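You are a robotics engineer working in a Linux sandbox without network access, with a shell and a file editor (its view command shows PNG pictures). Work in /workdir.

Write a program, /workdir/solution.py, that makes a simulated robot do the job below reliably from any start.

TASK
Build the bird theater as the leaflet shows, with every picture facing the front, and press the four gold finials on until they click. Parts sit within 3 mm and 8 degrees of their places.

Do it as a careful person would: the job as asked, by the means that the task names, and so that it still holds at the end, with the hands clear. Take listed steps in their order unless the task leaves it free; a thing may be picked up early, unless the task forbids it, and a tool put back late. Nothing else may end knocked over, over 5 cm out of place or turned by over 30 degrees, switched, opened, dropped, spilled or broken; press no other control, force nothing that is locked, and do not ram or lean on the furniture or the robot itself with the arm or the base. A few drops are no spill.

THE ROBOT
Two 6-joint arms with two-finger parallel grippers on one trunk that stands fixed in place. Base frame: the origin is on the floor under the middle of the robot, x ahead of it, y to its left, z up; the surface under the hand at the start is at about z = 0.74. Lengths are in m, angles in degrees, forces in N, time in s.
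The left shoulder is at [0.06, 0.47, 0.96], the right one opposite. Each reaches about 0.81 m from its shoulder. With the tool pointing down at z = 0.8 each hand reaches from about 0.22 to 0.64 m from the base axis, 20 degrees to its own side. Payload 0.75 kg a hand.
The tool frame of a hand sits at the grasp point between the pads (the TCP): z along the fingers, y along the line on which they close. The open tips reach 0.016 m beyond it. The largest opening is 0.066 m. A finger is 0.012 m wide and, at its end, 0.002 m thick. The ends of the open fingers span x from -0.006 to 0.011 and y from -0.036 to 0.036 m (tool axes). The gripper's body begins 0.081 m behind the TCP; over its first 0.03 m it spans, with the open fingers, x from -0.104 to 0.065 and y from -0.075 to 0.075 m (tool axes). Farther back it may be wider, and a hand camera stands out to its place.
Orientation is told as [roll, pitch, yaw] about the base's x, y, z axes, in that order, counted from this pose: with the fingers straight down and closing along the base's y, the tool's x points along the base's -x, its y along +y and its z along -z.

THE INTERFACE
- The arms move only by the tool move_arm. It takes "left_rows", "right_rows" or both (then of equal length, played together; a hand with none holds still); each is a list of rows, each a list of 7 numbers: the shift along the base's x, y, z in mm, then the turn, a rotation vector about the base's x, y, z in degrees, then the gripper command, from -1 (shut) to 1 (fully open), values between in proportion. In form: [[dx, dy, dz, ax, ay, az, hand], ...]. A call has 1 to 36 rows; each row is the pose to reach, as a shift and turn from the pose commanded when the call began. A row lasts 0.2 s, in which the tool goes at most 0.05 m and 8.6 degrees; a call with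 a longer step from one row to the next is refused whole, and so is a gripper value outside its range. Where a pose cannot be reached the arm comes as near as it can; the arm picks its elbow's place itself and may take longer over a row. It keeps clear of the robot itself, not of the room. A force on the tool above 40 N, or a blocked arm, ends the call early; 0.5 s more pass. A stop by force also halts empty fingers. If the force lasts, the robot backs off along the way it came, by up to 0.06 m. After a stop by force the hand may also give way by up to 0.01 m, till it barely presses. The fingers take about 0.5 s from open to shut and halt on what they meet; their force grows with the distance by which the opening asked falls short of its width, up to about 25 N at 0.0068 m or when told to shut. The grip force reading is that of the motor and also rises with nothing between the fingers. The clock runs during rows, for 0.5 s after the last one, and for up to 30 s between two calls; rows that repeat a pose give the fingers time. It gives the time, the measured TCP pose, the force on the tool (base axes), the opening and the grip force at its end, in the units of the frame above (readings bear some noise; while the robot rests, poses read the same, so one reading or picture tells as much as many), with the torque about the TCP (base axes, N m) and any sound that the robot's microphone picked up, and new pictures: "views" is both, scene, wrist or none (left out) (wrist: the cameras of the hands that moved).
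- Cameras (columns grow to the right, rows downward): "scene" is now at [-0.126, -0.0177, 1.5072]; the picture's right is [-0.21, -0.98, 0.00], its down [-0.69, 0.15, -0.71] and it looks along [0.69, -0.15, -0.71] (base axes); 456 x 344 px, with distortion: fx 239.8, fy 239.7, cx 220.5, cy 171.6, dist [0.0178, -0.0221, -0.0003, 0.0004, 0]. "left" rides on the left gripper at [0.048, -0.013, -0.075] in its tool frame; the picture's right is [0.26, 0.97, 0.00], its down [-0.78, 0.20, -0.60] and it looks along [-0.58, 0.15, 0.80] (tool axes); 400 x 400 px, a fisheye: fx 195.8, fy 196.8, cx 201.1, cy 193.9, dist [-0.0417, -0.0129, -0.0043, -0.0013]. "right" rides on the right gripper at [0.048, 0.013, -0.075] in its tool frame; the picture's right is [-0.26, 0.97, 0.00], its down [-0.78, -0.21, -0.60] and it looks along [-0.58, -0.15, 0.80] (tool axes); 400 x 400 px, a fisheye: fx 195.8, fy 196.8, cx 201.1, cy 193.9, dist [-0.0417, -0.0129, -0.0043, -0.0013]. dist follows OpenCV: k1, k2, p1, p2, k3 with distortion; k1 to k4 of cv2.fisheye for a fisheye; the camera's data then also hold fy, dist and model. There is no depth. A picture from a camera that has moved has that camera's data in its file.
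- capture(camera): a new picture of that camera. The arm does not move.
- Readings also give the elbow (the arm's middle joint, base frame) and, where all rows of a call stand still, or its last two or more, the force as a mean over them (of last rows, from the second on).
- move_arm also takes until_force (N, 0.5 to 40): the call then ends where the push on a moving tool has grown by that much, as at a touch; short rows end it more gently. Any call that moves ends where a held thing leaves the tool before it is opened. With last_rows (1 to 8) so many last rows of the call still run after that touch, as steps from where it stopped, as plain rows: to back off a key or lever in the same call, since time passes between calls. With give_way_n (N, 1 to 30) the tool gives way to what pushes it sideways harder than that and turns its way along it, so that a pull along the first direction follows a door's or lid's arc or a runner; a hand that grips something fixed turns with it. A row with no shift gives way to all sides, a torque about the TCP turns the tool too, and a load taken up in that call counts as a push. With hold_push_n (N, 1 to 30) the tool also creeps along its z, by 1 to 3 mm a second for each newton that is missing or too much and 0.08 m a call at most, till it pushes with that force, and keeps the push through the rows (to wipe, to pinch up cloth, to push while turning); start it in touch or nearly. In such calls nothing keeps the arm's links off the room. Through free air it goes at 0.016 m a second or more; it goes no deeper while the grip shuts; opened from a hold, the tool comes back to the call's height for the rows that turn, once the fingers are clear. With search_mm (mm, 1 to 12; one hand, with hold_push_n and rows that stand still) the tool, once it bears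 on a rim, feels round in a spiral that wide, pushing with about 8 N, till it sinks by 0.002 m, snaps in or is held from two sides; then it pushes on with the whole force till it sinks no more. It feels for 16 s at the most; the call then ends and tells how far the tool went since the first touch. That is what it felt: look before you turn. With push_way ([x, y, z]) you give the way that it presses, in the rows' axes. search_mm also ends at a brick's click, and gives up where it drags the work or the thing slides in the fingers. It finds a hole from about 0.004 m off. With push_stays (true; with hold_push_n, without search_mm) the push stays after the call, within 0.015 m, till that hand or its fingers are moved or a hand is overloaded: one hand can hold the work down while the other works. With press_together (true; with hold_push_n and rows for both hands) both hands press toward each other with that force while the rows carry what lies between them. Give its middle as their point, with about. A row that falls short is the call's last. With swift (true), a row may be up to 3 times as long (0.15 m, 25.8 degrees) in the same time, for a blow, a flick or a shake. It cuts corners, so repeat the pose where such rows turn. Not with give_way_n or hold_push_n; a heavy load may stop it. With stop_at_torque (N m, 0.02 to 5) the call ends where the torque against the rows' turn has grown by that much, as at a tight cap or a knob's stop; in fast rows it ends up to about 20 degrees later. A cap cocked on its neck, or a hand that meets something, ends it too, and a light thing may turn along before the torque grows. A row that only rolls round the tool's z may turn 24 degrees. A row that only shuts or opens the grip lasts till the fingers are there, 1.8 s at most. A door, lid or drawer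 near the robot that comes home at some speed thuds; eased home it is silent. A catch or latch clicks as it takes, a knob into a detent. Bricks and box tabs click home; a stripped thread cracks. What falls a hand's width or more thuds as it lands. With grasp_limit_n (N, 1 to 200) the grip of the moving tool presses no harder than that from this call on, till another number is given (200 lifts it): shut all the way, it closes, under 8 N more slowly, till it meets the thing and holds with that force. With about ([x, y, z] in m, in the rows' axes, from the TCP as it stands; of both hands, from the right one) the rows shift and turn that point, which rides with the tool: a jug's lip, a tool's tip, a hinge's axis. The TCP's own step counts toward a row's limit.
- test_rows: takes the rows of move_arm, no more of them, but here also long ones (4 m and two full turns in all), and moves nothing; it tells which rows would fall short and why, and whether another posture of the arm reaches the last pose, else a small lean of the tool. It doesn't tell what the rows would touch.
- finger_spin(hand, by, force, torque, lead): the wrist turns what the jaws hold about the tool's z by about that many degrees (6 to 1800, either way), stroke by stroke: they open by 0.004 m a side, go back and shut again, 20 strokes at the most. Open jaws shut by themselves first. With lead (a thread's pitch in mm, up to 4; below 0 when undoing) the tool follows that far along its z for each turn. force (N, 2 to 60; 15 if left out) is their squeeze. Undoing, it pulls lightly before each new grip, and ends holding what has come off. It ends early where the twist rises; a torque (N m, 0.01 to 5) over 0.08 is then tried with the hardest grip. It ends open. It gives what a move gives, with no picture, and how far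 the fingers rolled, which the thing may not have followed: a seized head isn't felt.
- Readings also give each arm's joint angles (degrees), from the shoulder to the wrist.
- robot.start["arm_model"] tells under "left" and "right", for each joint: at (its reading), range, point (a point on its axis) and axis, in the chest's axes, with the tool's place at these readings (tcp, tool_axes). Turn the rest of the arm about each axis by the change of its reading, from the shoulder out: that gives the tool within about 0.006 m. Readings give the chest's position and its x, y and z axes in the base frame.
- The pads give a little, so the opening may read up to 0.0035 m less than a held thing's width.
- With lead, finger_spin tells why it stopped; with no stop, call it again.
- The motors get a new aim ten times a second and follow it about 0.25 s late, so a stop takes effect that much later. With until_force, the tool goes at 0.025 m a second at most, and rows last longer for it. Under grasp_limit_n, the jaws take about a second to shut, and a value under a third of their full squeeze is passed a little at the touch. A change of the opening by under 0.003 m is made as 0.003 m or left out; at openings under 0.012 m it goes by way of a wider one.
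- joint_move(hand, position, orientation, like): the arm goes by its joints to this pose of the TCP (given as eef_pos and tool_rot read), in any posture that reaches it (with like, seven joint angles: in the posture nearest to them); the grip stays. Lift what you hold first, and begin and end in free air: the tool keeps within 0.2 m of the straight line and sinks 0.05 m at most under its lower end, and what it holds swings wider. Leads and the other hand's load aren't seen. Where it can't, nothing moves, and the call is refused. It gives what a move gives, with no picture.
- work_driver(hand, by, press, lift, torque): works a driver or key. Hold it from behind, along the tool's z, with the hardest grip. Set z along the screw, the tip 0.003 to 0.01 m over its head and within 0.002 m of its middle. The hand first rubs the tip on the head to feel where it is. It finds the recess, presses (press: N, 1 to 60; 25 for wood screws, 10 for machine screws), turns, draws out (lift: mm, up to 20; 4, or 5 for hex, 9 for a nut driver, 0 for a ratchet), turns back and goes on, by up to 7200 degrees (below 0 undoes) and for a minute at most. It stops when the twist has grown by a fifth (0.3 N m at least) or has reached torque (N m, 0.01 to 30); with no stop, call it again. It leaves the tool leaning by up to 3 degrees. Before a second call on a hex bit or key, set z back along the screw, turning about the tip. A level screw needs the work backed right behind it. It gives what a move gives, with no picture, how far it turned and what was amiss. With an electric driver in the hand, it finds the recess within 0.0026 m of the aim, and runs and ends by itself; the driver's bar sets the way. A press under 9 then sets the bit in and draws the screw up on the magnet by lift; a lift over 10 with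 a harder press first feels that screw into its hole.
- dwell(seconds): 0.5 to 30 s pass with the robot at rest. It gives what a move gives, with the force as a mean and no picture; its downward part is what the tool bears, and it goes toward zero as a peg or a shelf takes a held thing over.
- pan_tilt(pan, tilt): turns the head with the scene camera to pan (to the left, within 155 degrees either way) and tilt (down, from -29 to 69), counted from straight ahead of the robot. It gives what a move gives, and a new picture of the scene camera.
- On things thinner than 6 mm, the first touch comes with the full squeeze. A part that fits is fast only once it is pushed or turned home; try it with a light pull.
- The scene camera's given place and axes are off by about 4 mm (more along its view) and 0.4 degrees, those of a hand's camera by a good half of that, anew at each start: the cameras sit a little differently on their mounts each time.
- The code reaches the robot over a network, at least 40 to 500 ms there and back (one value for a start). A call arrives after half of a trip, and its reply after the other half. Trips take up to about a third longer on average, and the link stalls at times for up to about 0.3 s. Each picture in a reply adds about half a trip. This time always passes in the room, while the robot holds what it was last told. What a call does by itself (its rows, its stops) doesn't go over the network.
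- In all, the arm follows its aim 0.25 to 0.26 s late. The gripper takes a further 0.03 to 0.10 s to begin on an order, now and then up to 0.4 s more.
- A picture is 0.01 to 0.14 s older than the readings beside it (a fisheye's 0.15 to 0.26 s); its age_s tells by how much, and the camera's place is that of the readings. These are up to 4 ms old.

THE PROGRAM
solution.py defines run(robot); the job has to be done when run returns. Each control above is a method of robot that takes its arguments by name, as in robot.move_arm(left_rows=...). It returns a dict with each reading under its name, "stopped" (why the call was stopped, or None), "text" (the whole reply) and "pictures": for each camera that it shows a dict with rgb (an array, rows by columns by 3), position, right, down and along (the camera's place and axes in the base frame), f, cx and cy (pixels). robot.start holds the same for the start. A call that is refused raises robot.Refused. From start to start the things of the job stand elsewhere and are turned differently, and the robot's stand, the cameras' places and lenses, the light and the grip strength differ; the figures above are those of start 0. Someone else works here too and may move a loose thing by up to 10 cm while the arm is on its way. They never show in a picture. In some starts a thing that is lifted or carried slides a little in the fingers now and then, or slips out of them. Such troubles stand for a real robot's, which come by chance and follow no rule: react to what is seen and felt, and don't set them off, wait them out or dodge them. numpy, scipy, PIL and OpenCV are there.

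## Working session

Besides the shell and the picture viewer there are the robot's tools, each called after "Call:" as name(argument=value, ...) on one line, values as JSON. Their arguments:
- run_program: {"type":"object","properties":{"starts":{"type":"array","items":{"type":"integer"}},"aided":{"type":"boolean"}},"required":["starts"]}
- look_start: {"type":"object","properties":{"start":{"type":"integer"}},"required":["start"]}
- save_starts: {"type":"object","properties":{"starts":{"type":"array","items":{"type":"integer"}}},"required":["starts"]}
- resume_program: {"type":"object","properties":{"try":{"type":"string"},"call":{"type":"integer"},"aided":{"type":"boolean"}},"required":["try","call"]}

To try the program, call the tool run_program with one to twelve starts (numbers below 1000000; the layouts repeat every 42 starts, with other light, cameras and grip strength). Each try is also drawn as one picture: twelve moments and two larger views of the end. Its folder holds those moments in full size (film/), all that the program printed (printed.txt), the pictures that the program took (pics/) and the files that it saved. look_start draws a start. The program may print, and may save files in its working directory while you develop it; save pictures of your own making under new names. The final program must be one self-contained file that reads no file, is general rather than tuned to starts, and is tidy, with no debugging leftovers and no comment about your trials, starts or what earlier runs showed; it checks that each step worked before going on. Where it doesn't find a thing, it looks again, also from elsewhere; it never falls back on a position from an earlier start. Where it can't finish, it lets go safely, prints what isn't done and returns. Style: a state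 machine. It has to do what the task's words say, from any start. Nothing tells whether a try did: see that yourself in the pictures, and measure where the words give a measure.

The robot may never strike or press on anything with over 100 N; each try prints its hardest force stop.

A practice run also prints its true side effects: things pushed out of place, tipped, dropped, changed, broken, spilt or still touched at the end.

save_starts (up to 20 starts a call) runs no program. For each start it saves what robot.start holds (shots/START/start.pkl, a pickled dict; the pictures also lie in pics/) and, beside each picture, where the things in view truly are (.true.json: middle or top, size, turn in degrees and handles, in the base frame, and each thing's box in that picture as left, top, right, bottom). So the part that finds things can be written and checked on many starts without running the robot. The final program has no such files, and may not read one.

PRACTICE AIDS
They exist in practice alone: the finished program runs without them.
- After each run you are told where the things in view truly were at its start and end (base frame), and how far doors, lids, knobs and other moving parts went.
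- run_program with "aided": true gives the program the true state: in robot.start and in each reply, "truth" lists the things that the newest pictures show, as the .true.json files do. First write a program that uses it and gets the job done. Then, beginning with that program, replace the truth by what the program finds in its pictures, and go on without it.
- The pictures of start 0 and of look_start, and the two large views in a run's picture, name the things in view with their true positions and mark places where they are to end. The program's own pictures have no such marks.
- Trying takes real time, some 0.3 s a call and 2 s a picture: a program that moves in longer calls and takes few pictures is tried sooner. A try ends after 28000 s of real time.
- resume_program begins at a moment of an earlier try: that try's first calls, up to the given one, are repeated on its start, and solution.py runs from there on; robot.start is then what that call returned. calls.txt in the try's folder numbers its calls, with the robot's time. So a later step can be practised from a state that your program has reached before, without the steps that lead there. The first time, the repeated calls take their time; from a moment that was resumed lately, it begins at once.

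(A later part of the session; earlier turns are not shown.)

```bash
cd /workdir/dev; cat src/70_builder.py; cat harness.py e13.py
```

```text
# ---------------------------------------------------------------------------------------------
# The state machine: each state is a method that returns the next one
# ---------------------------------------------------------------------------------------------
class Builder(Worker):
    # Fingertips' x, y and z, yaw, tilt and opening for views of the whole board
    TOUR = [(-30, 260, 200, 0, 0, 66), (20, 240, 170, 90, 0, 38), (20, 210, 150, 65, 30, 66), (-30, 300, 150, 15, 25, 66)]
    TROUBLES_PER_STEP, PREPARATIONS_PER_STEP = 8, 6

    def __init__(self, robot):
        super().__init__(robot)
        self.todo, self.troubles, self.preparations, self.tours = list(LEAFLET), 0, 0, 0
        self.arm = self.grasp = self.turned = self.taken_at = None
        self.inspected = set()

    def run(self):
        state = self.survey
        while state:
            try:
                state = state()
            except (Trouble, self.robot.Refused) as trouble:
                state = self.troubled(trouble, self.recover)

    def troubled(self, trouble, remedy):
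        """Counts a trouble. The remedy is the next state, unless this step has had too many."""
        print('Trouble:', trouble)
        self.troubles += 1
        if self.troubles <= self.TROUBLES_PER_STEP:
            return remedy
        return self.give_up if self.troubles == self.TROUBLES_PER_STEP + 1 else None

    @property
    def step(self):
        return self.todo[0]

    @property
    def part(self):
        return self.bodies[self.step.name]

    @property
    def goal(self):
        return self.floor.pose @ self.step.goal

    # --- finding things ---
    def survey(self):
        """Looks over the whole board with all three cameras, which also calibrates arms and cameras."""
        self.views, away = [], {arm: self.aside(arm) for arm in self.arms}
        if self.board:
            self.travel(away)
        else:
            self.move({arm: arm.swing(goal, 35) for arm, goal in away.items()})
        picture = self.robot.pan_tilt(pan=(0, 12, -12)[self.tours % 3], tilt=52)['pictures']['scene']
        rgb = picture['rgb'].astype(np.float32)
        self.head.place(None, camera_pose(picture), spread(5, 0.5))
        if len(self.todo) == len(LEAFLET):
            self.take_board(*find_board(self.head_lens, rgb, self.head.pose))
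        self.observe(self.head_lens, rgb, self.head)
        x, y = min(self.board.pose[0, 3] - 120, 400), self.board.pose[1, 3] / 2
        x, lower = x + (0, 50, 20)[self.tours % 3], (0, 15, -30)[self.tours % 3]
        for k, (dx, dy, z, yaw, tilt, opening) in enumerate(self.TOUR):
            for arm in self.arms:
                arm.grip = opening
            self.travel({arm: hand_at((x + dx, y + arm.sign * (dy - lower), BOARD_TOP + z), -arm.sign * yaw, tilt) for arm in self.arms})
            for arm in self.arms:
                rgb = self.picture(arm)
                if k < 2 and not self.tours:
                    arm.find_fingers(rgb)
                self.observe(arm.lens, rgb, arm.camera)
        if not self.tours:
            self.home = self.board.pose
        self.tours += 1
        return self.take_stock

    def take_board(self, T, score):
        sigma = spread((6, 6, 0.3), (0.05, 0.05, 1.5))
        if self.board is None:
            if score < 0.3:
                raise Trouble('the board is not to be seen')
            self.home, self.board = T, self.add('board', None, T, sigma)
            self.floor = self.add('floor', self.board, np.eye(4), spread((0.4, 0.4, 0.1), (0.05, 0.05, 0.3)))
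            for name in ['green card', 'yellow card', 'brown card', 'red card', 'sky card', *SLOTS, 'roof', *WALLS, *FINIALS]:
                self.add(name, self.board, np.eye(4), sigma).lost = True
        elif score > 0.3 and norm(difference(self.board.pose, T)[:2]) > 25:
            self.board.place(None, T, sigma)

    def take_stock(self):
        """Finds the parts that are not where they were, or whose places are not known, in the pictures at hand."""
        for name, body in self.bodies.items():
            if body.carrier is self.board and body is not self.floor and not body.lost:
                body.lost = self.search(name).weigh(body.local.value).presence < 0
        if self.todo and self.part.lost and self.find_in_theater(0.45):
            return self.judge
        missing = [name for name, body in self.bodies.items() if body.lost and not self.find(name)]
        if missing and self.todo and (self.troubles < 2 or self.part_missing()):
            raise Trouble('not found: ' + ', '.join(missing))
        return self.choose

    def find(self, name, reach=None):
        """Searches the pictures for a part, all over the board or near where it was."""
        part = self.bodies[name]
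        middle = apply(inv(self.board.pose) @ part.pose, MIDDLES[name])
        found = self.search(name).on_board(*([both(reach, value) for value in middle[:2]] if reach else []))
        part.lost = found.presence < PRESENT
        if not part.lost:
            part.place(self.board, found.pose, spread(0.1, 0.1))
            self.unsettle(name, 1.5)
            self.inspected.discard(name)
        return not part.lost

    def inspect(self):
        """Looks from close by how the finials lie."""
        self.views, names = [], [name for name in self.interchangeable() if name not in self.inspected]
        for name, turned in zip(names * 2 if len(names) == 1 else names, (-30, 40, -30, 40)):
            arm, T = self.peer(apply(self.bodies[name].pose, MIDDLES[name]), 45, turned)
            if arm:
                arm.grip = WIDE_OPEN
                self.travel({arm: T})
                self.look(arm)
        if self.views and not all([self.find(name, 25) or self.find(name) for name in names]):
            raise Trouble('a finial is gone')
        self.inspected.update(names)
        return self.choose

    def look_afresh(self, *arms):
        self.views = []
        return [self.look(arm) for arm in arms]

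    def confirm(self, least):
        """Looks at the part, and checks by its edges and colours that it is where it is thought to be."""
        part, (report,) = self.part, self.look_afresh(self.arm)
        presence = self.search(part.name).weigh(inv(self.board.pose) @ part.pose).presence
        if agreement([report[part.name]], presence) < least:
            raise Trouble('the %s is not where it was' % part.name)

    def check_hold(self, doubt):
        """Looks with both hands' cameras how the part hangs in the fingers, where it may have slid."""
        arm, part = self.arm, self.part
        for _ in range(3):
            self.loosen_hold(arm, doubt)
            self.look_afresh(self.other(arm), arm)
            tool, points = inv(self.board.pose) @ arm.pose, SKINS[part.name][0]
            fit = self.search(part.name).in_hand(tool @ part.local.value, tool @ shift(*FINGERTIP))
            if norm(apply(fit.pose, points) - apply(tool @ part.local.value, points), axis=1).mean() < 2.5:
                break
            part.place(arm, inv(tool) @ fit.pose, spread(0.3, 0.6))
        if fit.score < 0.3 or not self.holds(arm, self.grasp.width):
            raise Trouble('the %s is not held as it should be' % part.name)

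    def find_in_theater(self, least):
        """Searches the pictures for the part at and above its goal."""
        floor = self.floor.local.value
        fit = self.search(self.step.name).in_guides(floor @ self.step.goal, min(self.step.entry, 25))
        if fit.score >= least:
            self.part.place(self.floor, inv(floor) @ fit.pose, spread(0.4, 0.5))
        return fit.score >= least

    # --- planning ---
    def interchangeable(self):
        """The parts that would do for the next step."""
        if not self.step.entry or self.part.carrier is self.floor:
            return [self.step.name]
        return [step.name for step in self.todo if SOLIDS[step.name] is SOLIDS[self.step.name]]

    def part_missing(self):
        return any(self.bodies[name].lost for name in self.interchangeable())

    def prepare(self):
        """Counts the moves that only make a step possible, so that they cannot go on for ever."""
        self.preparations += 1
        if self.preparations > self.PREPARATIONS_PER_STEP:
            raise Trouble('things do not come to lie as they should')

    def choose(self):
        """Picks the part, the arm, the grasp and the place of the board for the next step."""
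        self.considered = {}
        if not self.todo:
            return self.put_back
        if self.part_missing():
            return self.survey
        if self.step.name in FINIALS and self.part.carrier is self.board and not self.inspected.issuperset(self.interchangeable()):
            return self.inspect
        for name in self.bodies:
            self.unsettle(name, 0.3)
        plan = Plan(RISKY * (1 if self.troubles < 3 else 3), None, None, None)
        for name in self.interchangeable():
            better = self.plan(name, self.bodies[name].pose, self.goal, plan.cost)
            if better.arm:
                plan = better
                self.swap(name)
        if plan.cost > 5 and self.step.entry and self.detour(plan.cost - 2):
            self.prepare()
            return self.choose
        if not plan.arm:
            raise Trouble('there is no way to move the %s' % self.step.name)
        if plan.board is not None:
            self.prepare()
            self.slide_board(plan.board)
            self.inspected.clear()
            return self.choose
        self.arm, self.grasp = plan.arm, plan.grasp
        return self.fetch

    def swap(self, name):
        other = {name: self.step.name, self.step.name: name}
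        self.todo = [step._replace(name=other.get(step.name, step.name)) for step in self.todo]

    def detour(self, limit):
        """Adds a step that lays the part down in a handier way, if that costs less than the limit."""
        for name in self.interchangeable():
            if name in SEATS:
                continue
            place, best = self.free_places(name)[0], None
            for T in [place @ turn(Z, yaw) @ rest for rest, turns in RESTS[name] for yaw in range(0, 360, 30)[:turns]]:
                onward = self.plan(name, T, self.goal, min(limit, 5))
                there = onward.arm and self.plan(name, self.bodies[name].pose, T, limit - onward.cost)
                if there and there.arm:
                    limit, best = onward.cost + there.cost - 1e-6, Step(name, inv(self.floor.pose) @ T, 0)
            if best:
                self.swap(name)
                self.todo.insert(0, best)
                return True
        return False

    # --- putting a part in ---
    def fetch(self):
        """Takes the part, looking at it on the way down."""
        arm, part, grasp, other = self.arm, self.part, self.grasp, self.other(self.arm)
        tall = apply(part.pose, SKINS[part.name][0])[:, 2].max() - apply(part.pose @ grasp.tool, FINGERTIP)[2]
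        self.find_turn(inv(grasp.tool))
        view = self.watch(other, [part.pose @ grasp.tool, self.goal @ self.turned @ grasp.tool])
        arm.grip, other.grip = grasp.opening, WIDE_OPEN
        goals = {arm: shift(z=tall + 40) @ part.pose @ grasp.tool}
        if norm(difference(other.pose, view) / spread(1, 1)) > 10:
            goals[other] = view
        self.travel(goals)
        for height, least in ((tall + 6, 0.35 if self.troubles else 0.45), (0, 0.3)):
            self.unsettle(part.name)
            self.confirm(least)
            self.go(arm, shift(z=height) @ part.pose @ grasp.tool, 10)
        self.settle(arm, part.pose @ grasp.tool, within=1.5, tries=3)
        self.taken_at, self.heard = inv(self.board.pose) @ arm.pose, ''
        self.take(arm, part, grasp)
        self.go(arm, shift(z=30) @ arm.pose, 6, free=False)
        return self.carry

    def find_turn(self, held):
        """Chooses among the goal's like poses for a part that is held so."""
        grasp, self.considered = self.grasp._replace(tool=inv(held)), {}
        cost, self.turned = self.options(self.arm, self.step.name, self.goal, grasp, grasp.width + 12, self.board.pose)
        if cost == np.inf:
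            raise Trouble('the %s cannot be set in as it is held' % self.step.name)

    def over(self, height):
        """The tool's pose at which the held part is so high over its goal."""
        return shift(z=height) @ self.goal @ self.turned @ inv(self.part.local.value)

    def carry(self):
        """Brings the part over its place."""
        self.find_turn(self.part.local.value)
        self.travel({self.arm: self.over(self.step.entry + 25)})
        self.check_hold(2)
        return self.engage if self.step.entry else self.set_down

    def set_down(self):
        """Lays the part on the board."""
        self.go(self.arm, self.over(7), 6)
        self.lower(self.arm, self.goal @ self.turned, -1, 1.5)
        self.let_go(self.arm, self.grasp.width + 10)
        self.inspected.discard(self.todo.pop(0).name)
        return self.choose

    def engage(self):
        """Lines the part up and feels it into its slot, into its grooves or onto its posts."""
        arm, part, entry = self.arm, self.part, self.step.entry
        for attempt in range(4):
            self.go(arm, self.over(entry + 6), 6, free=not attempt)
            self.check_hold(0.5 + attempt)
            self.settle(arm, self.over(entry + 5), part.local.value[:3, 3], 0.9, FINE, 3)
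            goal = self.goal @ self.turned
            if self.lower(arm, goal, entry - 2.5, 1.5) > entry - 1.8:
                self.wiggle(arm, goal, entry - 2.5, 3.2 + 0.6 * attempt)
            if self.lower(arm, goal, entry - 7, 1.5, hold=True) < entry - 3.5 or self.clicked():
                return self.seat
        raise Trouble('the %s does not go in' % part.name)

    def seat(self):
        """Lowers the part to its seat. It may seem to stop short of it, if it has slid in the fingers."""
        if self.slide_home(self.arm, self.goal @ self.turned, self.step.entry - 7) > 25:
            raise Trouble('the %s is stuck' % self.step.name)
        if self.step.name in FINIALS:
            self.bear_down(self.arm, 11)
        return self.release

    def release(self):
        self.let_go(self.arm, max(14, self.grasp.width + 10))
        return self.check

    def check(self):
        """Looks where the part has come to rest."""
        self.part.place(self.floor, self.step.goal, spread(1, 1.5))
        self.look_afresh(self.other(self.arm), self.arm)
        if not self.find_in_theater(0.25):
            self.part.lost = True
            raise Trouble('the %s is not in its place' % self.step.name)
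        return self.judge

    def judge(self):
        """Ticks the step off if the part sits in its place; if not, it is pressed on or put in anew."""
        middle = shift(*MIDDLES[self.step.name])
        miss = log(inv(self.step.goal @ middle) @ self.part.local.value @ middle) / spread(1, 1)
        if self.step.name not in FINIALS:
            done = norm(miss[:2]) < 3 and abs(miss[2]) < 2.2 and norm(miss[3:5]) < 7
        else:
            done = self.clicked()
            if not done and miss[2] < 5 and self.troubles % 3 < 2:
                return self.press
        if done:
            self.todo.pop(0)
            self.troubles = self.preparations = 0
            return self.choose
        return self.troubled('the %s does not sit right' % self.step.name, self.choose)

    def press(self):
        """Presses the finial down with the shut fingertips until it clicks."""
        arm, self.considered = self.arm, {}
        options = [(*self.options(arm, self.step.name, self.goal, grasp, 0, self.board.pose), grasp)
                   for grasp in grasps((0, 0, FINIAL_LENGTH + 1), [0], (0, 15, 30), 0, 0)]
        cost, turned, grasp = min(options, key=lambda option: option[0] + option[2].cost)
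        if cost == np.inf:
            raise Trouble('the %s is out of reach' % self.step.name)
        arm.grip = 0
        self.travel({arm: shift(z=20) @ self.goal @ turned @ grasp.tool})
        self.look_afresh(self.other(arm), arm)
        top = self.goal @ turned @ grasp.tool
        self.go(arm, shift(z=4) @ top, 6)
        self.settle(arm, shift(z=4) @ top, within=0.7, weights=FINE)
        self.go(arm, shift(z=-1.5) @ top, 1.5, free=False)
        self.bear_down(arm, 31)
        self.go(arm, shift(z=35) @ top, 8, free=False)
        arm.grip = WIDE_OPEN
        if not self.clicked():
            raise Trouble('the %s has not clicked' % self.step.name)
        return self.check

    # --- after a trouble, and at the end ---
    def recover(self):
        """Finds out where the part has got to, and goes on from there."""
        arm = self.arm
        if arm and arm.held and self.clicked():
            return self.release
        if arm and arm.held and self.holds(arm, self.grasp.width):
            self.go(arm, self.aloft(arm, arm.pose), 8, free=False)
            self.unsettle('floor', 5)
            return self.carry if self.troubles % 3 or self.step.name in SEATS else self.lay_back
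        if arm and arm.held:
            arm.held.place(self.board, inv(self.board.pose) @ arm.held.pose, spread(1, 1))
            arm.held.lost, arm.held = True, None
        self.withdraw()
        return self.look_again

    def look_again(self):
        """Forgets a planned detour and the place of the part."""
        self.todo = [step for step in self.todo if step.entry]
        if self.board and self.todo:
            if self.part.carrier is self.floor and not self.part.lost and self.troubles < 3:
                return self.check
            self.part.lost = True
        return self.survey

    def withdraw(self):
        """Opens the fingers a little and lifts the hands clear."""
        self.set_grip({arm: min(max(arm.grip, arm.opening + 10), WIDE_OPEN) for arm in self.arms})
        self.move({arm: arm.line(self.aloft(arm, arm.pose), 12) for arm in self.arms}, free=False)

    def lay_back(self):
        """Puts the held part down where it was taken."""
        arm, part, tool = self.arm, self.part, self.board.pose @ self.taken_at
        lowest = [apply(tool @ held, SKINS[part.name][0])[:, 2].min() for held in (inv(self.grasp.tool), part.local.value)]
        tool = shift(z=lowest[0] - lowest[1]) @ tool
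        self.travel({arm: shift(z=25) @ tool})
        self.go(arm, tool, 3, free=False)
        self.let_go(arm, self.grasp.opening)
        return self.look_again

    def put_back(self):
        """Slides the board back to where it lay."""
        goal = shift(x=-8) @ self.home
        if norm(difference(self.board.pose, goal)[:2]) > 20:
            self.prepare()
            self.slide_board(goal)
            return self.put_back
        self.travel({arm: self.aside(arm) for arm in self.arms})

    def give_up(self):
        """Tells what is left undone, lets go and tidies up."""
        print('Not done:', ', '.join(dict.fromkeys(step.name for step in self.todo)) or 'putting the board back')
        self.preparations = 0
        try:
            if self.arm and self.arm.held:
                self.lay_back()
        finally:
            self.withdraw()
        return self.put_back if self.board else None

# ---- development harness (not part of the final program) ----
import pickle, sys, time, os, io, traceback
np.set_printoptions(precision=2, suppress=True, linewidth=200)
class _P(pickle.Pickler):
    def persistent_id(self, o):
        if isinstance(o, Lens): return ('lens', o.focal, o.middle, o.dist, o.fisheye, o.height, o.width)
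        if isinstance(o, _Robot): return ('robot',)
    def reducer_override(self, o):
        return NotImplemented
_LENS = {}
class _U(pickle.Unpickler):
    robot = None
    def find_class(self, m, n):
        if n == 'Dev' and n not in globals(): n = 'Builder'
        return globals()[n] if n in globals() and not m.startswith(('numpy', 'scipy', 'builtins')) else super().find_class(m, n)
    def persistent_load(self, p):
        if p[0] == 'robot': return self.robot
        k = (tuple(p[1]), tuple(p[2]))
        if k not in _LENS:
            _LENS[k] = Lens(dict(f=p[1][0], fy=p[1][1], cx=p[2][0], cy=p[2][1], dist=p[3], model='fisheye' if p[4] else 'radial', rgb=np.zeros((p[5], p[6], 3))))
        return _LENS[k]
def _dump(o, path):
    import types
    m = sys.modules.setdefault(Lens.__module__, types.ModuleType(Lens.__module__))
    for k, v in list(globals().items()):
        if isinstance(v, type) and v.__module__ == Lens.__module__: setattr(m, k, v)
    with open(path, 'wb') as f: _P(f).dump(o)
def _load(path, robot=None):
    with open(path, 'rb') as f:
        u = _U(f); u.robot = robot; return u.load()
class _Robot:
    def __init__(s, r): s.r = r; s.start = r.start; s.Refused = r.Refused; s.n = 0; s.t = 0; s.last = r.start; s.truth = r.start.get('truth'); s.log = []
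    def __getattr__(s, k):
        def call(**kw):
            r = getattr(s.r, k)(**kw); s.n += 1; s.t = r.get('t', s.t)
            if 't' in r: s.last = r
            if r.get('truth'): s.truth = r['truth']
            s.log.append((s.n, k, kw, {a: b for a, b in r.items() if a != 'pictures'}))
            extra = [l for l in r.get('text', '').split('\n') if l and not l.startswith(('t:', 'left_', 'right_', 'chest', 'head pan', 'left joints', 'right joints')) and 'picture' not in l and k != 'capture']
            if extra or r.get('stopped'): note('  REPLY', r.get('stopped'), extra)
            return r
        return call
_R = None; _OUT = None; _K = [0]
def note(*a):
    print('[%d %.0fs]' % ((_R.n, _R.t) if _R else (0, 0)), *a, file=_OUT, flush=True)
_observe = Rig.observe
def _logged(self, lens, rgb, camera, *a, **k):
    if _R is None: return _observe(self, lens, rgb, camera, *a, **k)
    side = camera.carrier.side if camera.carrier else 'head'
    _dump((self, lens, rgb.astype(np.uint8), camera, _R.truth), 'obs/%04d.pkl' % _R.n)
    T0 = inv(camera.pose) @ self.bodies['board'].pose; t = time.process_time()
    rep = _observe(self, lens, rgb, camera, *a, **k)
    d = log(inv(camera.pose) @ self.bodies['board'].pose @ inv(T0))
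    note('  look', side, 'jump %.1fmm %.2fdeg %.1fs' % (norm(d[:3]), norm(d[3:]) / DEG, time.process_time() - t), ' '.join('%s:%d/%.2f' % (n.replace(' card', '').replace('inial ', '').replace(' wall', 'W'), c, f) for n, (c, f) in rep.items() if c > 8))
    return rep
Rig.observe = _logged
def truth(name):
    return [(np.array(t['centre']) * 1000, t['yaw'], t['tilt']) for t in (_R.truth or []) if name in t['name']]
def run(robot):
    global _R, _OUT
    _OUT = open('out.txt', 'w'); os.makedirs('obs', exist_ok=True); os.makedirs('snap', exist_ok=True)
    _R = _Robot(robot)
    try: main(_R)
    except Exception:
        note(traceback.format_exc()); print(traceback.format_exc()[-400:])
    finally:
        pickle.dump(_R.log, open('log.pkl', 'wb'))
_move = Rig.move
def _checked(self, paths, **k):
    if _R is not None and 'board' in self.bodies:
        for arm, path in paths.items():
            if len(path) < 14 or not k.get('free', True): continue
            best = min((gap(self.outline(arm, arm.pose_at(path[i])), self.things() + self.room()), i) for i in list(range(0, len(path), 3)) + [len(path) - 1])
            if best[0] < 4: note('  CLEAR', arm.side, 'things %.0f@%d of %d' % (best + (len(path),)))
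    return _move(self, paths, **k)
Rig.move = _checked
_guide = Worker.guide
def _guided(self, arm, goal, offsets, **k):
    offsets = list(offsets); h = _guide(self, arm, goal, offsets, **k)
    note('  guide', len(offsets), 'to %.1f' % offsets[-1][2], six(inv(goal) @ arm.held.pose), self.robot.last[arm.side + '_ft_force'], arm.opening); return h
Worker.guide = _guided
def snap(o, name):
    _dump(o, 'snap/%s_%d.pkl' % (name, _R.n)); note('SNAP', name)
def six(T): return log(T) / spread(1, 1)
Rig.__getstate__ = lambda self: {**self.__dict__, 'views': [], 'considered': {}}
_weigh = Search.among
def _among(self, poses):
    f = _weigh(self, poses); self.last = f; return f
_on = Search.on_board
def _on_board(self, *a):
    t = time.process_time(); f = _on(self, *a)
    if _R is not None: note('  FIND', self.name, 'gain %.0f presence %.2f' % f[:2], apply(f.pose, MIDDLES[self.name]), 'x', f.pose[:3, 0], 'z', f.pose[:3, 2], '%.1fs' % (time.process_time() - t))
    return f
Search.on_board = _on_board
_TN={'robin':'robin','flower':'flower','fern':'fern','roof':'roof','sky card':'sky','green card':'green','yellow card':'yellow','brown card':'brown','red card':'red c'}
def err(w, part):
    T = _R.truth or []
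    for t in T:
        if t['name'] == 'theater floor': _K[1:] = [np.array(t['centre'])]
    if len(_K) < 2: return ''
    c = apply(part.pose, MIDDLES[part.name]) - apply(w.floor.pose, (0, 0, 57.5))
    ts = [(np.array(t['centre']) - _K[1]) * 1000 for t in T if _TN.get(part.name, 'wall' if 'wall' in part.name else 'finial') in t['name']]
    if not ts: return 'err ?'
    e = c - min(ts, key=lambda t: norm(t - c))
    return ('BADERR' if norm(e) > 4 else 'err') + ' %.1f %.1f %.1f' % tuple(e)
_agree = agreement
def agreement(reports, presence):
    _K[0] = _agree(reports, presence); return _K[0]
_confirm = Builder.confirm
def _confirmed(self, least):
    try: return _confirm(self, least)
    finally: note('  CONFIRM', self.part.name, '%.2f' % _K[0], err(self, self.part))
Builder.confirm = _confirmed
_fob = first_or_better
def first_or_better(fits):
    r = _fob(fits)
    if _R is not None: note('  FITS' if r is fits[0] else '  REFIT', ' '.join('%.2f' % f.score for f in fits))
    return r
_hold = Builder.check_hold
def _held(self, doubt):
    try: return _hold(self, doubt)
    finally: note('  HOLD', self.part.name, six(inv(self.grasp.tool) @ inv(self.part.local.value)).round(1), err(self, self.part))
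Builder.check_hold = _held
_judge = Builder.judge
def judge(self):
    middle = shift(*MIDDLES[self.step.name])
    note('  PLACED', self.step.name, six(inv(self.step.goal @ middle) @ self.part.local.value @ middle).round(1), err(self, self.part)); return _judge(self)
Builder.judge = judge
_troubled = Builder.troubled
def _tr(self, trouble, remedy):
    note('TROUBLE', self.troubles + 1, trouble); return _troubled(self, trouble, remedy)
Builder.troubled = _tr
_bear = Worker.bear_down
def _bearing(self, arm, most):
    n = _R.n; r = _bear(self, arm, most); note('  PRESS', self.clicked(), 'calls', _R.n - n, [l[3][arm.side + '_ft_force'] for l in _R.log[n - _R.n - 1:]][-2:-1]); return r
Worker.bear_down = _bearing
_fb = find_board
def find_board(*a):
    r = _fb(*a)
    if _R is not None: note('  BOARD', r[0][:3, 3], r[1])
    return r
def drive(w,state):
    while state:
        name=state.__name__
        if name in('choose','engage','press','recover'): snap(w,name+'_'+(w.step.name.replace(' ','') if w.todo else 'end'))
        t=time.process_time()
        try: state=state()
        except (Trouble,w.robot.Refused) as e: state=w.troubled(e,w.recover)
        note('STATE',name,'took %.1f'%(time.process_time()-t),w.step.name if w.todo else '',(w.arm.side,*six(w.grasp.tool).round().astype(int).tolist()) if name=='choose' and w.grasp else '')
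RESUME=None
def main(robot):
    if RESUME:
        w=_load(RESUME,robot); drive(w,getattr(w,os.path.basename(RESUME).split('_')[0]))
    else:
        w=Builder(robot); drive(w,w.survey)
```

```bash
cd /workdir/runs; for s in 85 118 122 103; do echo == $s; grep -v " look \|SNAP\|FITS\|FIND" 024_start$s/out.txt | awk '/red card/{f=1} f' | awk '/STATE choose took [0-9.]* red card/{g=1} g' | head -24 | cut -c1-200; done
```

```text
== 85
[302 755s] STATE choose took 0.1 red card ('left', 0, 1, 92, 119, 119, -16)
[304 764s]   CONFIRM red card 1.05 err 0.6 0.9 -0.1
[306 767s]   CONFIRM red card 1.03 err 0.9 0.2 -0.0
[309 774s] STATE fetch took 0.6 red card 
[312 779s]   HOLD red card [ 1.5 -0.2 -3.5  0.3 -8.1  0.3] BADERR -12.2 31.8 0.2
[312 779s] STATE carry took 3.9 red card 
[315 787s]   HOLD red card [ 1.3 -0.2 -3.6  0.3 -8.5  0.2] BADERR -12.1 31.1 0.1
[316 794s]   guide 6 to 83.5 [ 1.09 -1.08 86.29 -0.36 -0.11  0.11] [3.0, -2.7, 1.0] 0.8
[317 802s]   guide 31 to 83.5 [ 1.03 -2.33 86.12 -0.39 -0.04  0.06] [-2.9, 4.1, 1.6] 0.8
[318 805s]   guide 6 to 79.0 [ 2.84 -3.53 85.75 -1.   -0.19  0.47] [1.9, 0.1, 12.6] 0.8
[321 807s]   HOLD red card [ 1.2 -0.2 -3.9  0.3 -8.3  0.3] BADERR -12.0 31.2 -0.3
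[323 816s]   guide 7 to 83.5 [ 1.22 -1.26 85.94 -0.38 -0.15 -0.14] [4.4, -3.7, 0.7] 0.8
[324 824s]   guide 31 to 83.5 [-0.12 -1.63 85.94 -0.29  0.1  -0.22] [-3.2, 3.5, 0.4] 0.8
[325 827s]   guide 6 to 79.0 [ 2.63 -2.72 85.65 -0.84 -0.21  0.41] [2.6, -0.9, 13.7] 0.8
[328 829s]   HOLD red card [ 1.3 -0.2 -3.8  0.3 -8.1  0.2] BADERR -11.7 30.8 -0.8
[329 837s]   guide 6 to 83.5 [ 0.46 -0.43 85.84 -0.35 -0.07  0.27] [-1.6, 2.2, 1.0] 0.8
[330 845s]   guide 31 to 83.5 [ 0.31 -2.19 85.8  -0.29 -0.13 -0.  ] [-4.2, 3.3, 1.0] 0.8
[331 848s]   guide 6 to 79.0 [ 2.36 -3.37 85.65 -0.95 -0.27  0.2 ] [2.5, -2.9, 12.9] 0.8
[334 850s]   HOLD red card [ 1.2 -0.2 -3.9  0.3 -7.7  0.3] BADERR -12.7 30.6 -0.1
[338 863s]   guide 6 to 83.5 [-0.18 -1.46 86.04 -0.26  0.07  0.12] [0.8, -0.6, 1.8] 0.8
[339 871s]   guide 31 to 83.5 [ 1.39 -1.96 85.99 -0.46 -0.14  0.04] [-2.9, 2.1, -0.4] 0.8
[340 874s]   guide 6 to 79.0 [ 3.61 -2.88 85.41 -1.01 -0.34  0.34] [3.8, -0.5, 13.5] 0.8
[340 874s] TROUBLE 1 the red card does not go in
[340 874s] STATE engage took 14.8 red card 
== 118
[276 661s] STATE choose took 0.1 red card ('left', 0, 1, 92, 119, 119, -16)
[278 668s]   CONFIRM red card 0.89 err -0.9 0.6 -0.2
[280 671s]   CONFIRM red card 1.05 err -0.7 0.3 -0.2
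[283 678s] STATE fetch took 0.5 red card 
[286 683s]   HOLD red card [ 1.4 -0.1 -2.4  0.7 -8.6  0.7] BADERR -7.3 29.7 0.2
[286 683s] STATE carry took 3.2 red card 
[289 690s]   HOLD red card [ 1.4 -0.  -2.8  0.9 -8.5  0.7] BADERR -8.2 29.9 0.0
[292 700s]   guide 6 to 83.5 [ 1.23 -0.77 86.02 -0.3  -0.06  0.16] [-0.1, 0.4, 2.4] 0.8
[293 707s]   guide 31 to 83.5 [-0.15 -1.97 86.05 -0.23 -0.02 -0.13] [-4.7, 3.9, -1.4] 0.8
[294 710s]   guide 6 to 79.0 [ 2.09 -2.21 85.53 -0.72 -0.26  0.2 ] [1.6, 0.2, 10.5] 0.8
[297 712s]   HOLD red card [ 1.4  0.  -2.7  1.  -8.6  0.5] BADERR -8.0 29.3 0.0
[299 721s]   guide 6 to 83.5 [ 0.89 -1.44 85.92 -0.43 -0.17  0.06] [-2.2, 2.7, -0.1] 0.8
[300 729s]   guide 31 to 83.5 [ 1.45 -3.03 85.96 -0.44 -0.36 -0.1 ] [-0.8, 2.6, 2.1] 0.8
[301 731s]   guide 6 to 79.0 [ 2.86 -2.74 85.5  -0.77 -0.33  0.07] [0.4, 0.8, 11.3] 0.8
[304 733s]   HOLD red card [ 1.  -0.  -3.1  1.1 -8.2  0.5] BADERR -7.5 29.8 -0.9
[308 745s]   guide 6 to 83.5 [ 1.69 -0.56 85.6  -0.26 -0.25  0.14] [-0.7, 0.3, 0.9] 0.8
[309 753s]   guide 31 to 83.5 [ 0.2  -1.44 85.38 -0.29 -0.13 -0.17] [-4.8, 4.8, -0.5] 0.8
[310 756s]   guide 6 to 79.0 [ 2.76 -2.06 85.37 -0.86 -0.35  0.22] [2.3, 0.1, 12.0] 0.9
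[313 758s]   HOLD red card [ 1.3 -0.  -3.   1.  -8.   0.5] BADERR -7.9 29.3 -0.1
[317 770s]   guide 7 to 83.5 [ 0.55 -0.85 85.74 -0.17 -0.17  0.12] [3.7, -4.8, 2.0] 0.8
[318 778s]   guide 31 to 83.5 [ 0.76 -1.08 85.63 -0.13 -0.17 -0.  ] [-5.4, 5.3, -0.5] 0.8
[319 780s]   guide 6 to 79.0 [ 3.17 -1.85 85.27 -0.63 -0.44  0.1 ] [0.4, 1.9, 10.7] 0.8
[319 780s] TROUBLE 1 the red card does not go in
[319 780s] STATE engage took 15.2 red card 
== 122
[271 669s] STATE choose took 0.1 red card ('left', 0, 1, 92, 119, 119, -16)
[273 677s]   CONFIRM red card 0.89 err 1.4 1.3 0.2
[275 680s]   CONFIRM red card 1.02 err 1.6 0.9 0.3
[278 687s] STATE fetch took 0.6 red card 
[279 692s]   REPLY None ['heard: thud']
[281 692s]   REFIT 0.24 0.22 0.24 0.25 -0.01 -0.07 0.52 0.53
[283 692s]   HOLD red card [  2.5   0.2  -3.7   1.2 -17.5   0.2] BADERR -6.3 36.8 0.4
[283 692s] STATE carry took 6.8 red card 
[286 704s]   HOLD red card [  2.6   0.2  -3.9   1.2 -17.6   0.2] BADERR -5.9 36.0 0.0
[290 716s]   guide 7 to 83.5 [ 0.07 -0.06 86.42 -0.22  0.09  0.36] [-2.5, 2.1, 2.2] 0.8
[291 724s]   guide 31 to 83.5 [ 0.38 -1.7  86.41 -0.31 -0.11 -0.17] [-2.6, 1.5, 2.9] 0.8
[292 726s]   guide 6 to 79.0 [ 2.02 -2.61 86.07 -1.08  0.    0.49] [3.6, 0.6, 11.3] 0.8
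[295 728s]   HOLD red card [  2.6   0.2  -4.4   1.2 -17.5   0.2] BADERR -5.4 35.8 -0.7
[296 736s]   guide 7 to 83.5 [ 0.94 -1.42 86.06 -0.41  0.03  0.24] [2.3, 0.0, 2.8] 0.8
[297 744s]   guide 31 to 83.5 [ 0.02 -1.76 86.03 -0.29 -0.09  0.  ] [-3.6, 2.7, 1.4] 0.8
[298 746s]   guide 6 to 79.0 [ 0.45 -1.83 85.9  -0.49 -0.06 -0.04] [-0.8, 0.4, 8.9] 0.8
[301 749s]   HOLD red card [  2.7   0.3  -4.6   1.4 -17.4   0.1] BADERR -5.5 35.9 -0.4
[303 758s]   guide 7 to 83.5 [ 0.28 -0.21 85.95 -0.38  0.03 -0.07] [-1.3, 1.6, 0.2] 0.8
[304 766s]   guide 31 to 83.5 [ 0.79 -2.1  86.06 -0.51 -0.2  -0.21] [1.6, -0.3, 3.1] 0.8
[305 768s]   guide 6 to 79.0 [ 1.46 -2.45 85.66 -0.71 -0.26  0.02] [2.3, 1.2, 11.1] 0.8
[308 770s]   HOLD red card [  2.8   0.3  -4.7   1.5 -17.3  -0.1] BADERR -6.1 35.8 -0.8
[312 783s]   guide 7 to 83.5 [-0.23 -0.46 85.41 -0.15  0.07  0.04] [1.3, -1.3, 0.4] 0.8
[313 791s]   guide 31 to 83.5 [-0.1  -1.85 85.54 -0.37  0.05  0.16] [-5.7, 4.1, 0.8] 0.8
[314 794s]   guide 6 to 79.0 [ 1.96 -2.22 85.2  -0.78  0.    0.46] [2.7, 0.1, 10.9] 0.8
== 103
[296 656s] STATE choose took 0.1 red card ('left', 0, 1, 92, 119, 119, -16)
[298 664s]   CONFIRM red card 0.98 err -0.8 -0.5 -0.0
[300 666s]   CONFIRM red card 1.03 err -0.7 -0.9 0.0
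[303 673s] STATE fetch took 0.6 red card 
[304 678s]   REPLY None ['heard: thud']
[306 678s]   HOLD red card [  3.   -0.   -3.    0.6 -13.8   0.4] BADERR -4.4 33.3 -0.5
[306 678s] STATE carry took 4.4 red card 
[309 685s]   HOLD red card [  3.7  -0.   -3.1   1.  -14.9   0.5] BADERR -4.6 33.7 -0.2
[311 694s]   guide 7 to 83.5 [ 0.83 -1.6  86.29 -0.29 -0.08  0.22] [2.2, -1.4, 0.6] 0.7
[312 701s]   guide 31 to 83.5 [ 0.52 -3.08 86.19 -0.32 -0.07  0.09] [-0.5, 0.8, 2.6] 0.7
[313 704s]   guide 6 to 79.0 [ 2.62 -3.3  86.19 -0.82 -0.16  0.65] [0.9, 0.3, 11.4] 1.0
[316 706s]   HOLD red card [  3.8   0.   -2.9   1.2 -15.1   0.6] BADERR -5.1 34.5 0.3
[320 717s]   guide 7 to 83.5 [ 2.55 -2.86 86.34 -0.43 -0.22  0.3 ] [1.8, -0.8, 2.1] 0.7
[321 725s]   guide 31 to 83.5 [ 1.49 -4.14 86.1  -0.51 -0.41  0.29] [-5.5, 4.3, 0.6] 0.7
[322 728s]   guide 6 to 79.0 [ 3.39 -4.51 85.99 -1.22 -0.3   0.54] [0.2, 0.2, 9.9] 0.7
[325 730s]   HOLD red card [  3.9  -0.   -3.4   1.2 -14.7   0.1] BADERR -5.2 33.8 -0.8
[328 740s]   guide 6 to 83.5 [ 1.92 -1.54 85.59 -0.37 -0.17  0.4 ] [-1.8, 2.6, 3.0] 0.7
[329 748s]   guide 31 to 83.5 [ 1.05 -2.34 85.71 -0.3   0.    0.1 ] [-4.7, 4.9, -0.1] 0.7
[330 750s]   guide 6 to 79.0 [ 3.4  -3.64 85.37 -0.93 -0.2   0.72] [1.4, 0.0, 12.4] 1.0
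[333 752s]   HOLD red card [  3.9  -0.   -3.1   1.2 -14.5   0.1] BADERR -5.2 34.1 -0.0
[335 761s]   guide 6 to 83.5 [ 1.56 -2.03 86.23 -0.41 -0.3  -0.05] [0.5, -1.2, 0.6] 0.7
[336 768s]   guide 31 to 83.5 [ 0.66 -3.2  85.88 -0.31 -0.15  0.28] [-5.3, 6.2, -1.0] 0.7
[337 771s]   guide 6 to 79.0 [ 3.04 -3.15 85.79 -0.88 -0.2   0.39] [0.7, 1.2, 10.1] 0.7
[337 771s] TROUBLE 1 the red card does not go in
```

```bash
cd /workdir/dev; cat tr.py t12.py moved.py; export OMP_NUM_THREADS=1; python moved.py 024_start85 024_start89 024_start91 024_start94 024_start99 024_start103 024_start106 024_start115 024_start117 024_start118 024_start119 024_start122 2>&1 | tail -40
```

```text
import pickle, sys, numpy as np
# tr.py RUN NAME FROM TO : true poses of a thing at the captures between two calls
L=pickle.load(open('/workdir/runs/%s/log.pkl'%sys.argv[1],'rb')); seen=None
for n,k,kw,r in L:
    if int(sys.argv[3])<=n<=int(sys.argv[4]) and k in('capture','pan_tilt'):
        s=[([round(v*1000) for v in t['centre']],round(t['yaw']),t['tilt']) for t in r.get('truth') or [] if sys.argv[2] in t['name']]
        if s!=seen and s: print(n,s)
        seen=s or seen
from lib import *
from lib import _load
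from viz import grid
import sys
def pair(path,scale=1.6):
    w,lens,rgb,cam,truth=_load(path)
    rep=w.observe(lens,rgb.astype(np.float32),cam)
    hands=[t for a in w.arms for t in a.things()]
    dr=draw(lens,cam.pose,[(SOLIDS[n],b.pose) for n,b in w.bodies.items()]+hands,2)[0]
    f=lambda im:cv2.resize(np.clip(im[...,::-1],0,255).astype(np.uint8),None,fx=scale,fy=scale,interpolation=cv2.INTER_CUBIC)
    return [f(rgb),f(dr)]
if __name__=='__main__':
    ims=[]
    for n in sys.argv[2:]: ims+=pair('/workdir/runs/%s/obs/%04d.pkl'%(sys.argv[1],int(n)))
    cv2.imwrite('../w/a.png',grid(ims,2))
import pickle, sys, numpy as np
np.set_printoptions(precision=0,suppress=True,linewidth=200)
# moved.py RUN... : things that changed place while no hand was gripping
for run in sys.argv[1:]:
    L=pickle.load(open('/workdir/runs/%s/log.pkl'%run,'rb')); print(run); prev=None
    for n,k,kw,r in L:
        if 'left_eef_pos' not in r or not r.get('truth'): continue
        T=r['truth']; grip=[s for s in('left','right') if r[s+'_finger_force']>12]
        if prev and len(grip)<2 and len(prev[1])<2:
            for name in {t['name'] for t in T}:
                a=[np.array(t['centre'])*1000 for t in prev[0] if t['name']==name]; b=[t for t in T if t['name']==name]
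                if len(a)!=len(b): continue
                for t in b:
                    c=np.array(t['centre'])*1000; d=min(a,key=lambda p:np.linalg.norm(p-c))
                    near=[s for s in grip if np.linalg.norm(np.array(r[s+'_eef_pos'])*1000-c)<75]
                    if np.linalg.norm(c-d)>6 and not near and k=='move_arm': print('  ',n,'%.0fs'%r['t'],name,d,'->',c,'yaw',t['yaw'],'tilt',t['tilt'],grip,prev[1])
        prev=(T,grip)
   616 1610s yellow leaf card [402.  70. 805.] -> [397.  70. 809.] yaw -92.0 tilt 5 [] []
   616 1610s theater floor [403.  70. 806.] -> [398.  70. 810.] yaw -92.0 tilt 5 [] []
   616 1610s theater roof [ 460. -132.  760.] -> [ 458. -132.  769.] yaw -92.0 tilt 5 [] []
   616 1610s sky card [445.  68. 806.] -> [439.  68. 813.] yaw -92.0 tilt 6 [] []
   616 1610s green hedge card [424.  70. 805.] -> [418.  70. 811.] yaw -92.0 tilt 6 [] []
024_start119
   388 879s theater roof [ 460. -180.  761.] -> [ 466. -244.  761.] yaw -92.0 tilt 0 [] []
024_start122
   278 687s grooved wall [425. 107. 807.] -> [421. 111. 816.] yaw -89.0 tilt 4 ['left'] ['left']
   278 687s grooved wall [424. -25. 807.] -> [422. -21. 816.] yaw 91.0 tilt 4 ['left'] ['left']
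   278 687s fern cutout [393.  11. 778.] -> [390.  14. 789.] yaw -89.0 tilt 6 ['left'] ['left']
   278 687s brown leaf card [404.  41. 806.] -> [401.  45. 817.] yaw -90.0 tilt 4 ['left'] ['left']
   278 687s robin cutout [435.  30. 785.] -> [433.  34. 793.] yaw -89.0 tilt 9 ['left'] ['left']
   278 687s purple flower cutout [415.  68. 780.] -> [409.  71. 789.] yaw -89.0 tilt 4 ['left'] ['left']
   278 687s yellow leaf card [425.  40. 806.] -> [422.  44. 815.] yaw -89.0 tilt 4 ['left'] ['left']
   278 687s gold finial [386. -65. 758.] -> [381. -61. 770.] yaw 31.0 tilt 88 ['left'] ['left']
   278 687s gold finial [ 377. -132.  761.] -> [ 373. -128.  773.] yaw -89.0 tilt 4 ['left'] ['left']
   278 687s gold finial [ 397. -188.  758.] -> [ 394. -184.  769.] yaw 21.0 tilt 88 ['left'] ['left']
   278 687s gold finial [ 377. -228.  761.] -> [ 374. -224.  773.] yaw -89.0 tilt 4 ['left'] ['left']
   278 687s theater floor [425.  41. 807.] -> [421.  45. 816.] yaw -89.0 tilt 4 ['left'] ['left']
   278 687s theater roof [ 490. -158.  761.] -> [ 486. -154.  766.] yaw -89.0 tilt 4 ['left'] ['left']
   278 687s sky card [467.  41. 806.] -> [463.  46. 813.] yaw -89.0 tilt 4 ['left'] ['left']
   278 687s green hedge card [446.  41. 806.] -> [443.  45. 814.] yaw -89.0 tilt 4 ['left'] ['left']
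   279 692s grooved wall [421. 111. 816.] -> [420. 144. 807.] yaw -92.0 tilt 0 ['left'] ['left']
   279 692s grooved wall [422. -21. 816.] -> [416.  12. 807.] yaw 88.0 tilt 0 ['left'] ['left']
   279 692s fern cutout [390.  14. 789.] -> [387.  48. 778.] yaw -92.0 tilt 4 ['left'] ['left']
   279 692s brown leaf card [401.  45. 817.] -> [397.  78. 806.] yaw -92.0 tilt 0 ['left'] ['left']
   279 692s robin cutout [433.  34. 793.] -> [428.  66. 785.] yaw -92.0 tilt 0 ['left'] ['left']
   279 692s purple flower cutout [409.  71. 789.] -> [409. 104. 780.] yaw -92.0 tilt 0 ['left'] ['left']
   279 692s yellow leaf card [422.  44. 815.] -> [418.  78. 806.] yaw -92.0 tilt 0 ['left'] ['left']
   279 692s gold finial [381. -61. 770.] -> [424. -32. 758.] yaw 82.0 tilt 86 ['left'] ['left']
   279 692s gold finial [381. -61. 770.] -> [386. -85. 758.] yaw -73.0 tilt 89 ['left'] ['left']
   279 692s gold finial [ 373. -128.  773.] -> [ 382. -143.  758.] yaw 9.0 tilt 87 ['left'] ['left']
   279 692s gold finial [ 394. -184.  769.] -> [ 396. -154.  758.] yaw 147.0 tilt 87 ['left'] ['left']
   279 692s theater floor [421.  45. 816.] -> [418.  77. 807.] yaw -92.0 tilt 0 ['left'] ['left']
   279 692s theater roof [ 486. -154.  766.] -> [ 476. -126.  761.] yaw -92.0 tilt 0 ['left'] ['left']
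   279 692s sky card [463.  46. 813.] -> [459.  77. 806.] yaw -92.0 tilt 0 ['left'] ['left']
   279 692s green hedge card [443.  45. 814.] -> [438.  78. 806.] yaw -92.0 tilt 0 ['left'] ['left']
   565 1564s red curtain card [309. 213. 813.] -> [304. 207. 812.] yaw -89.0 tilt 25 [] ['left']
   566 1566s red curtain card [304. 207. 812.] -> [152. 323.   1.] yaw -116.0 tilt 90 [] []
```

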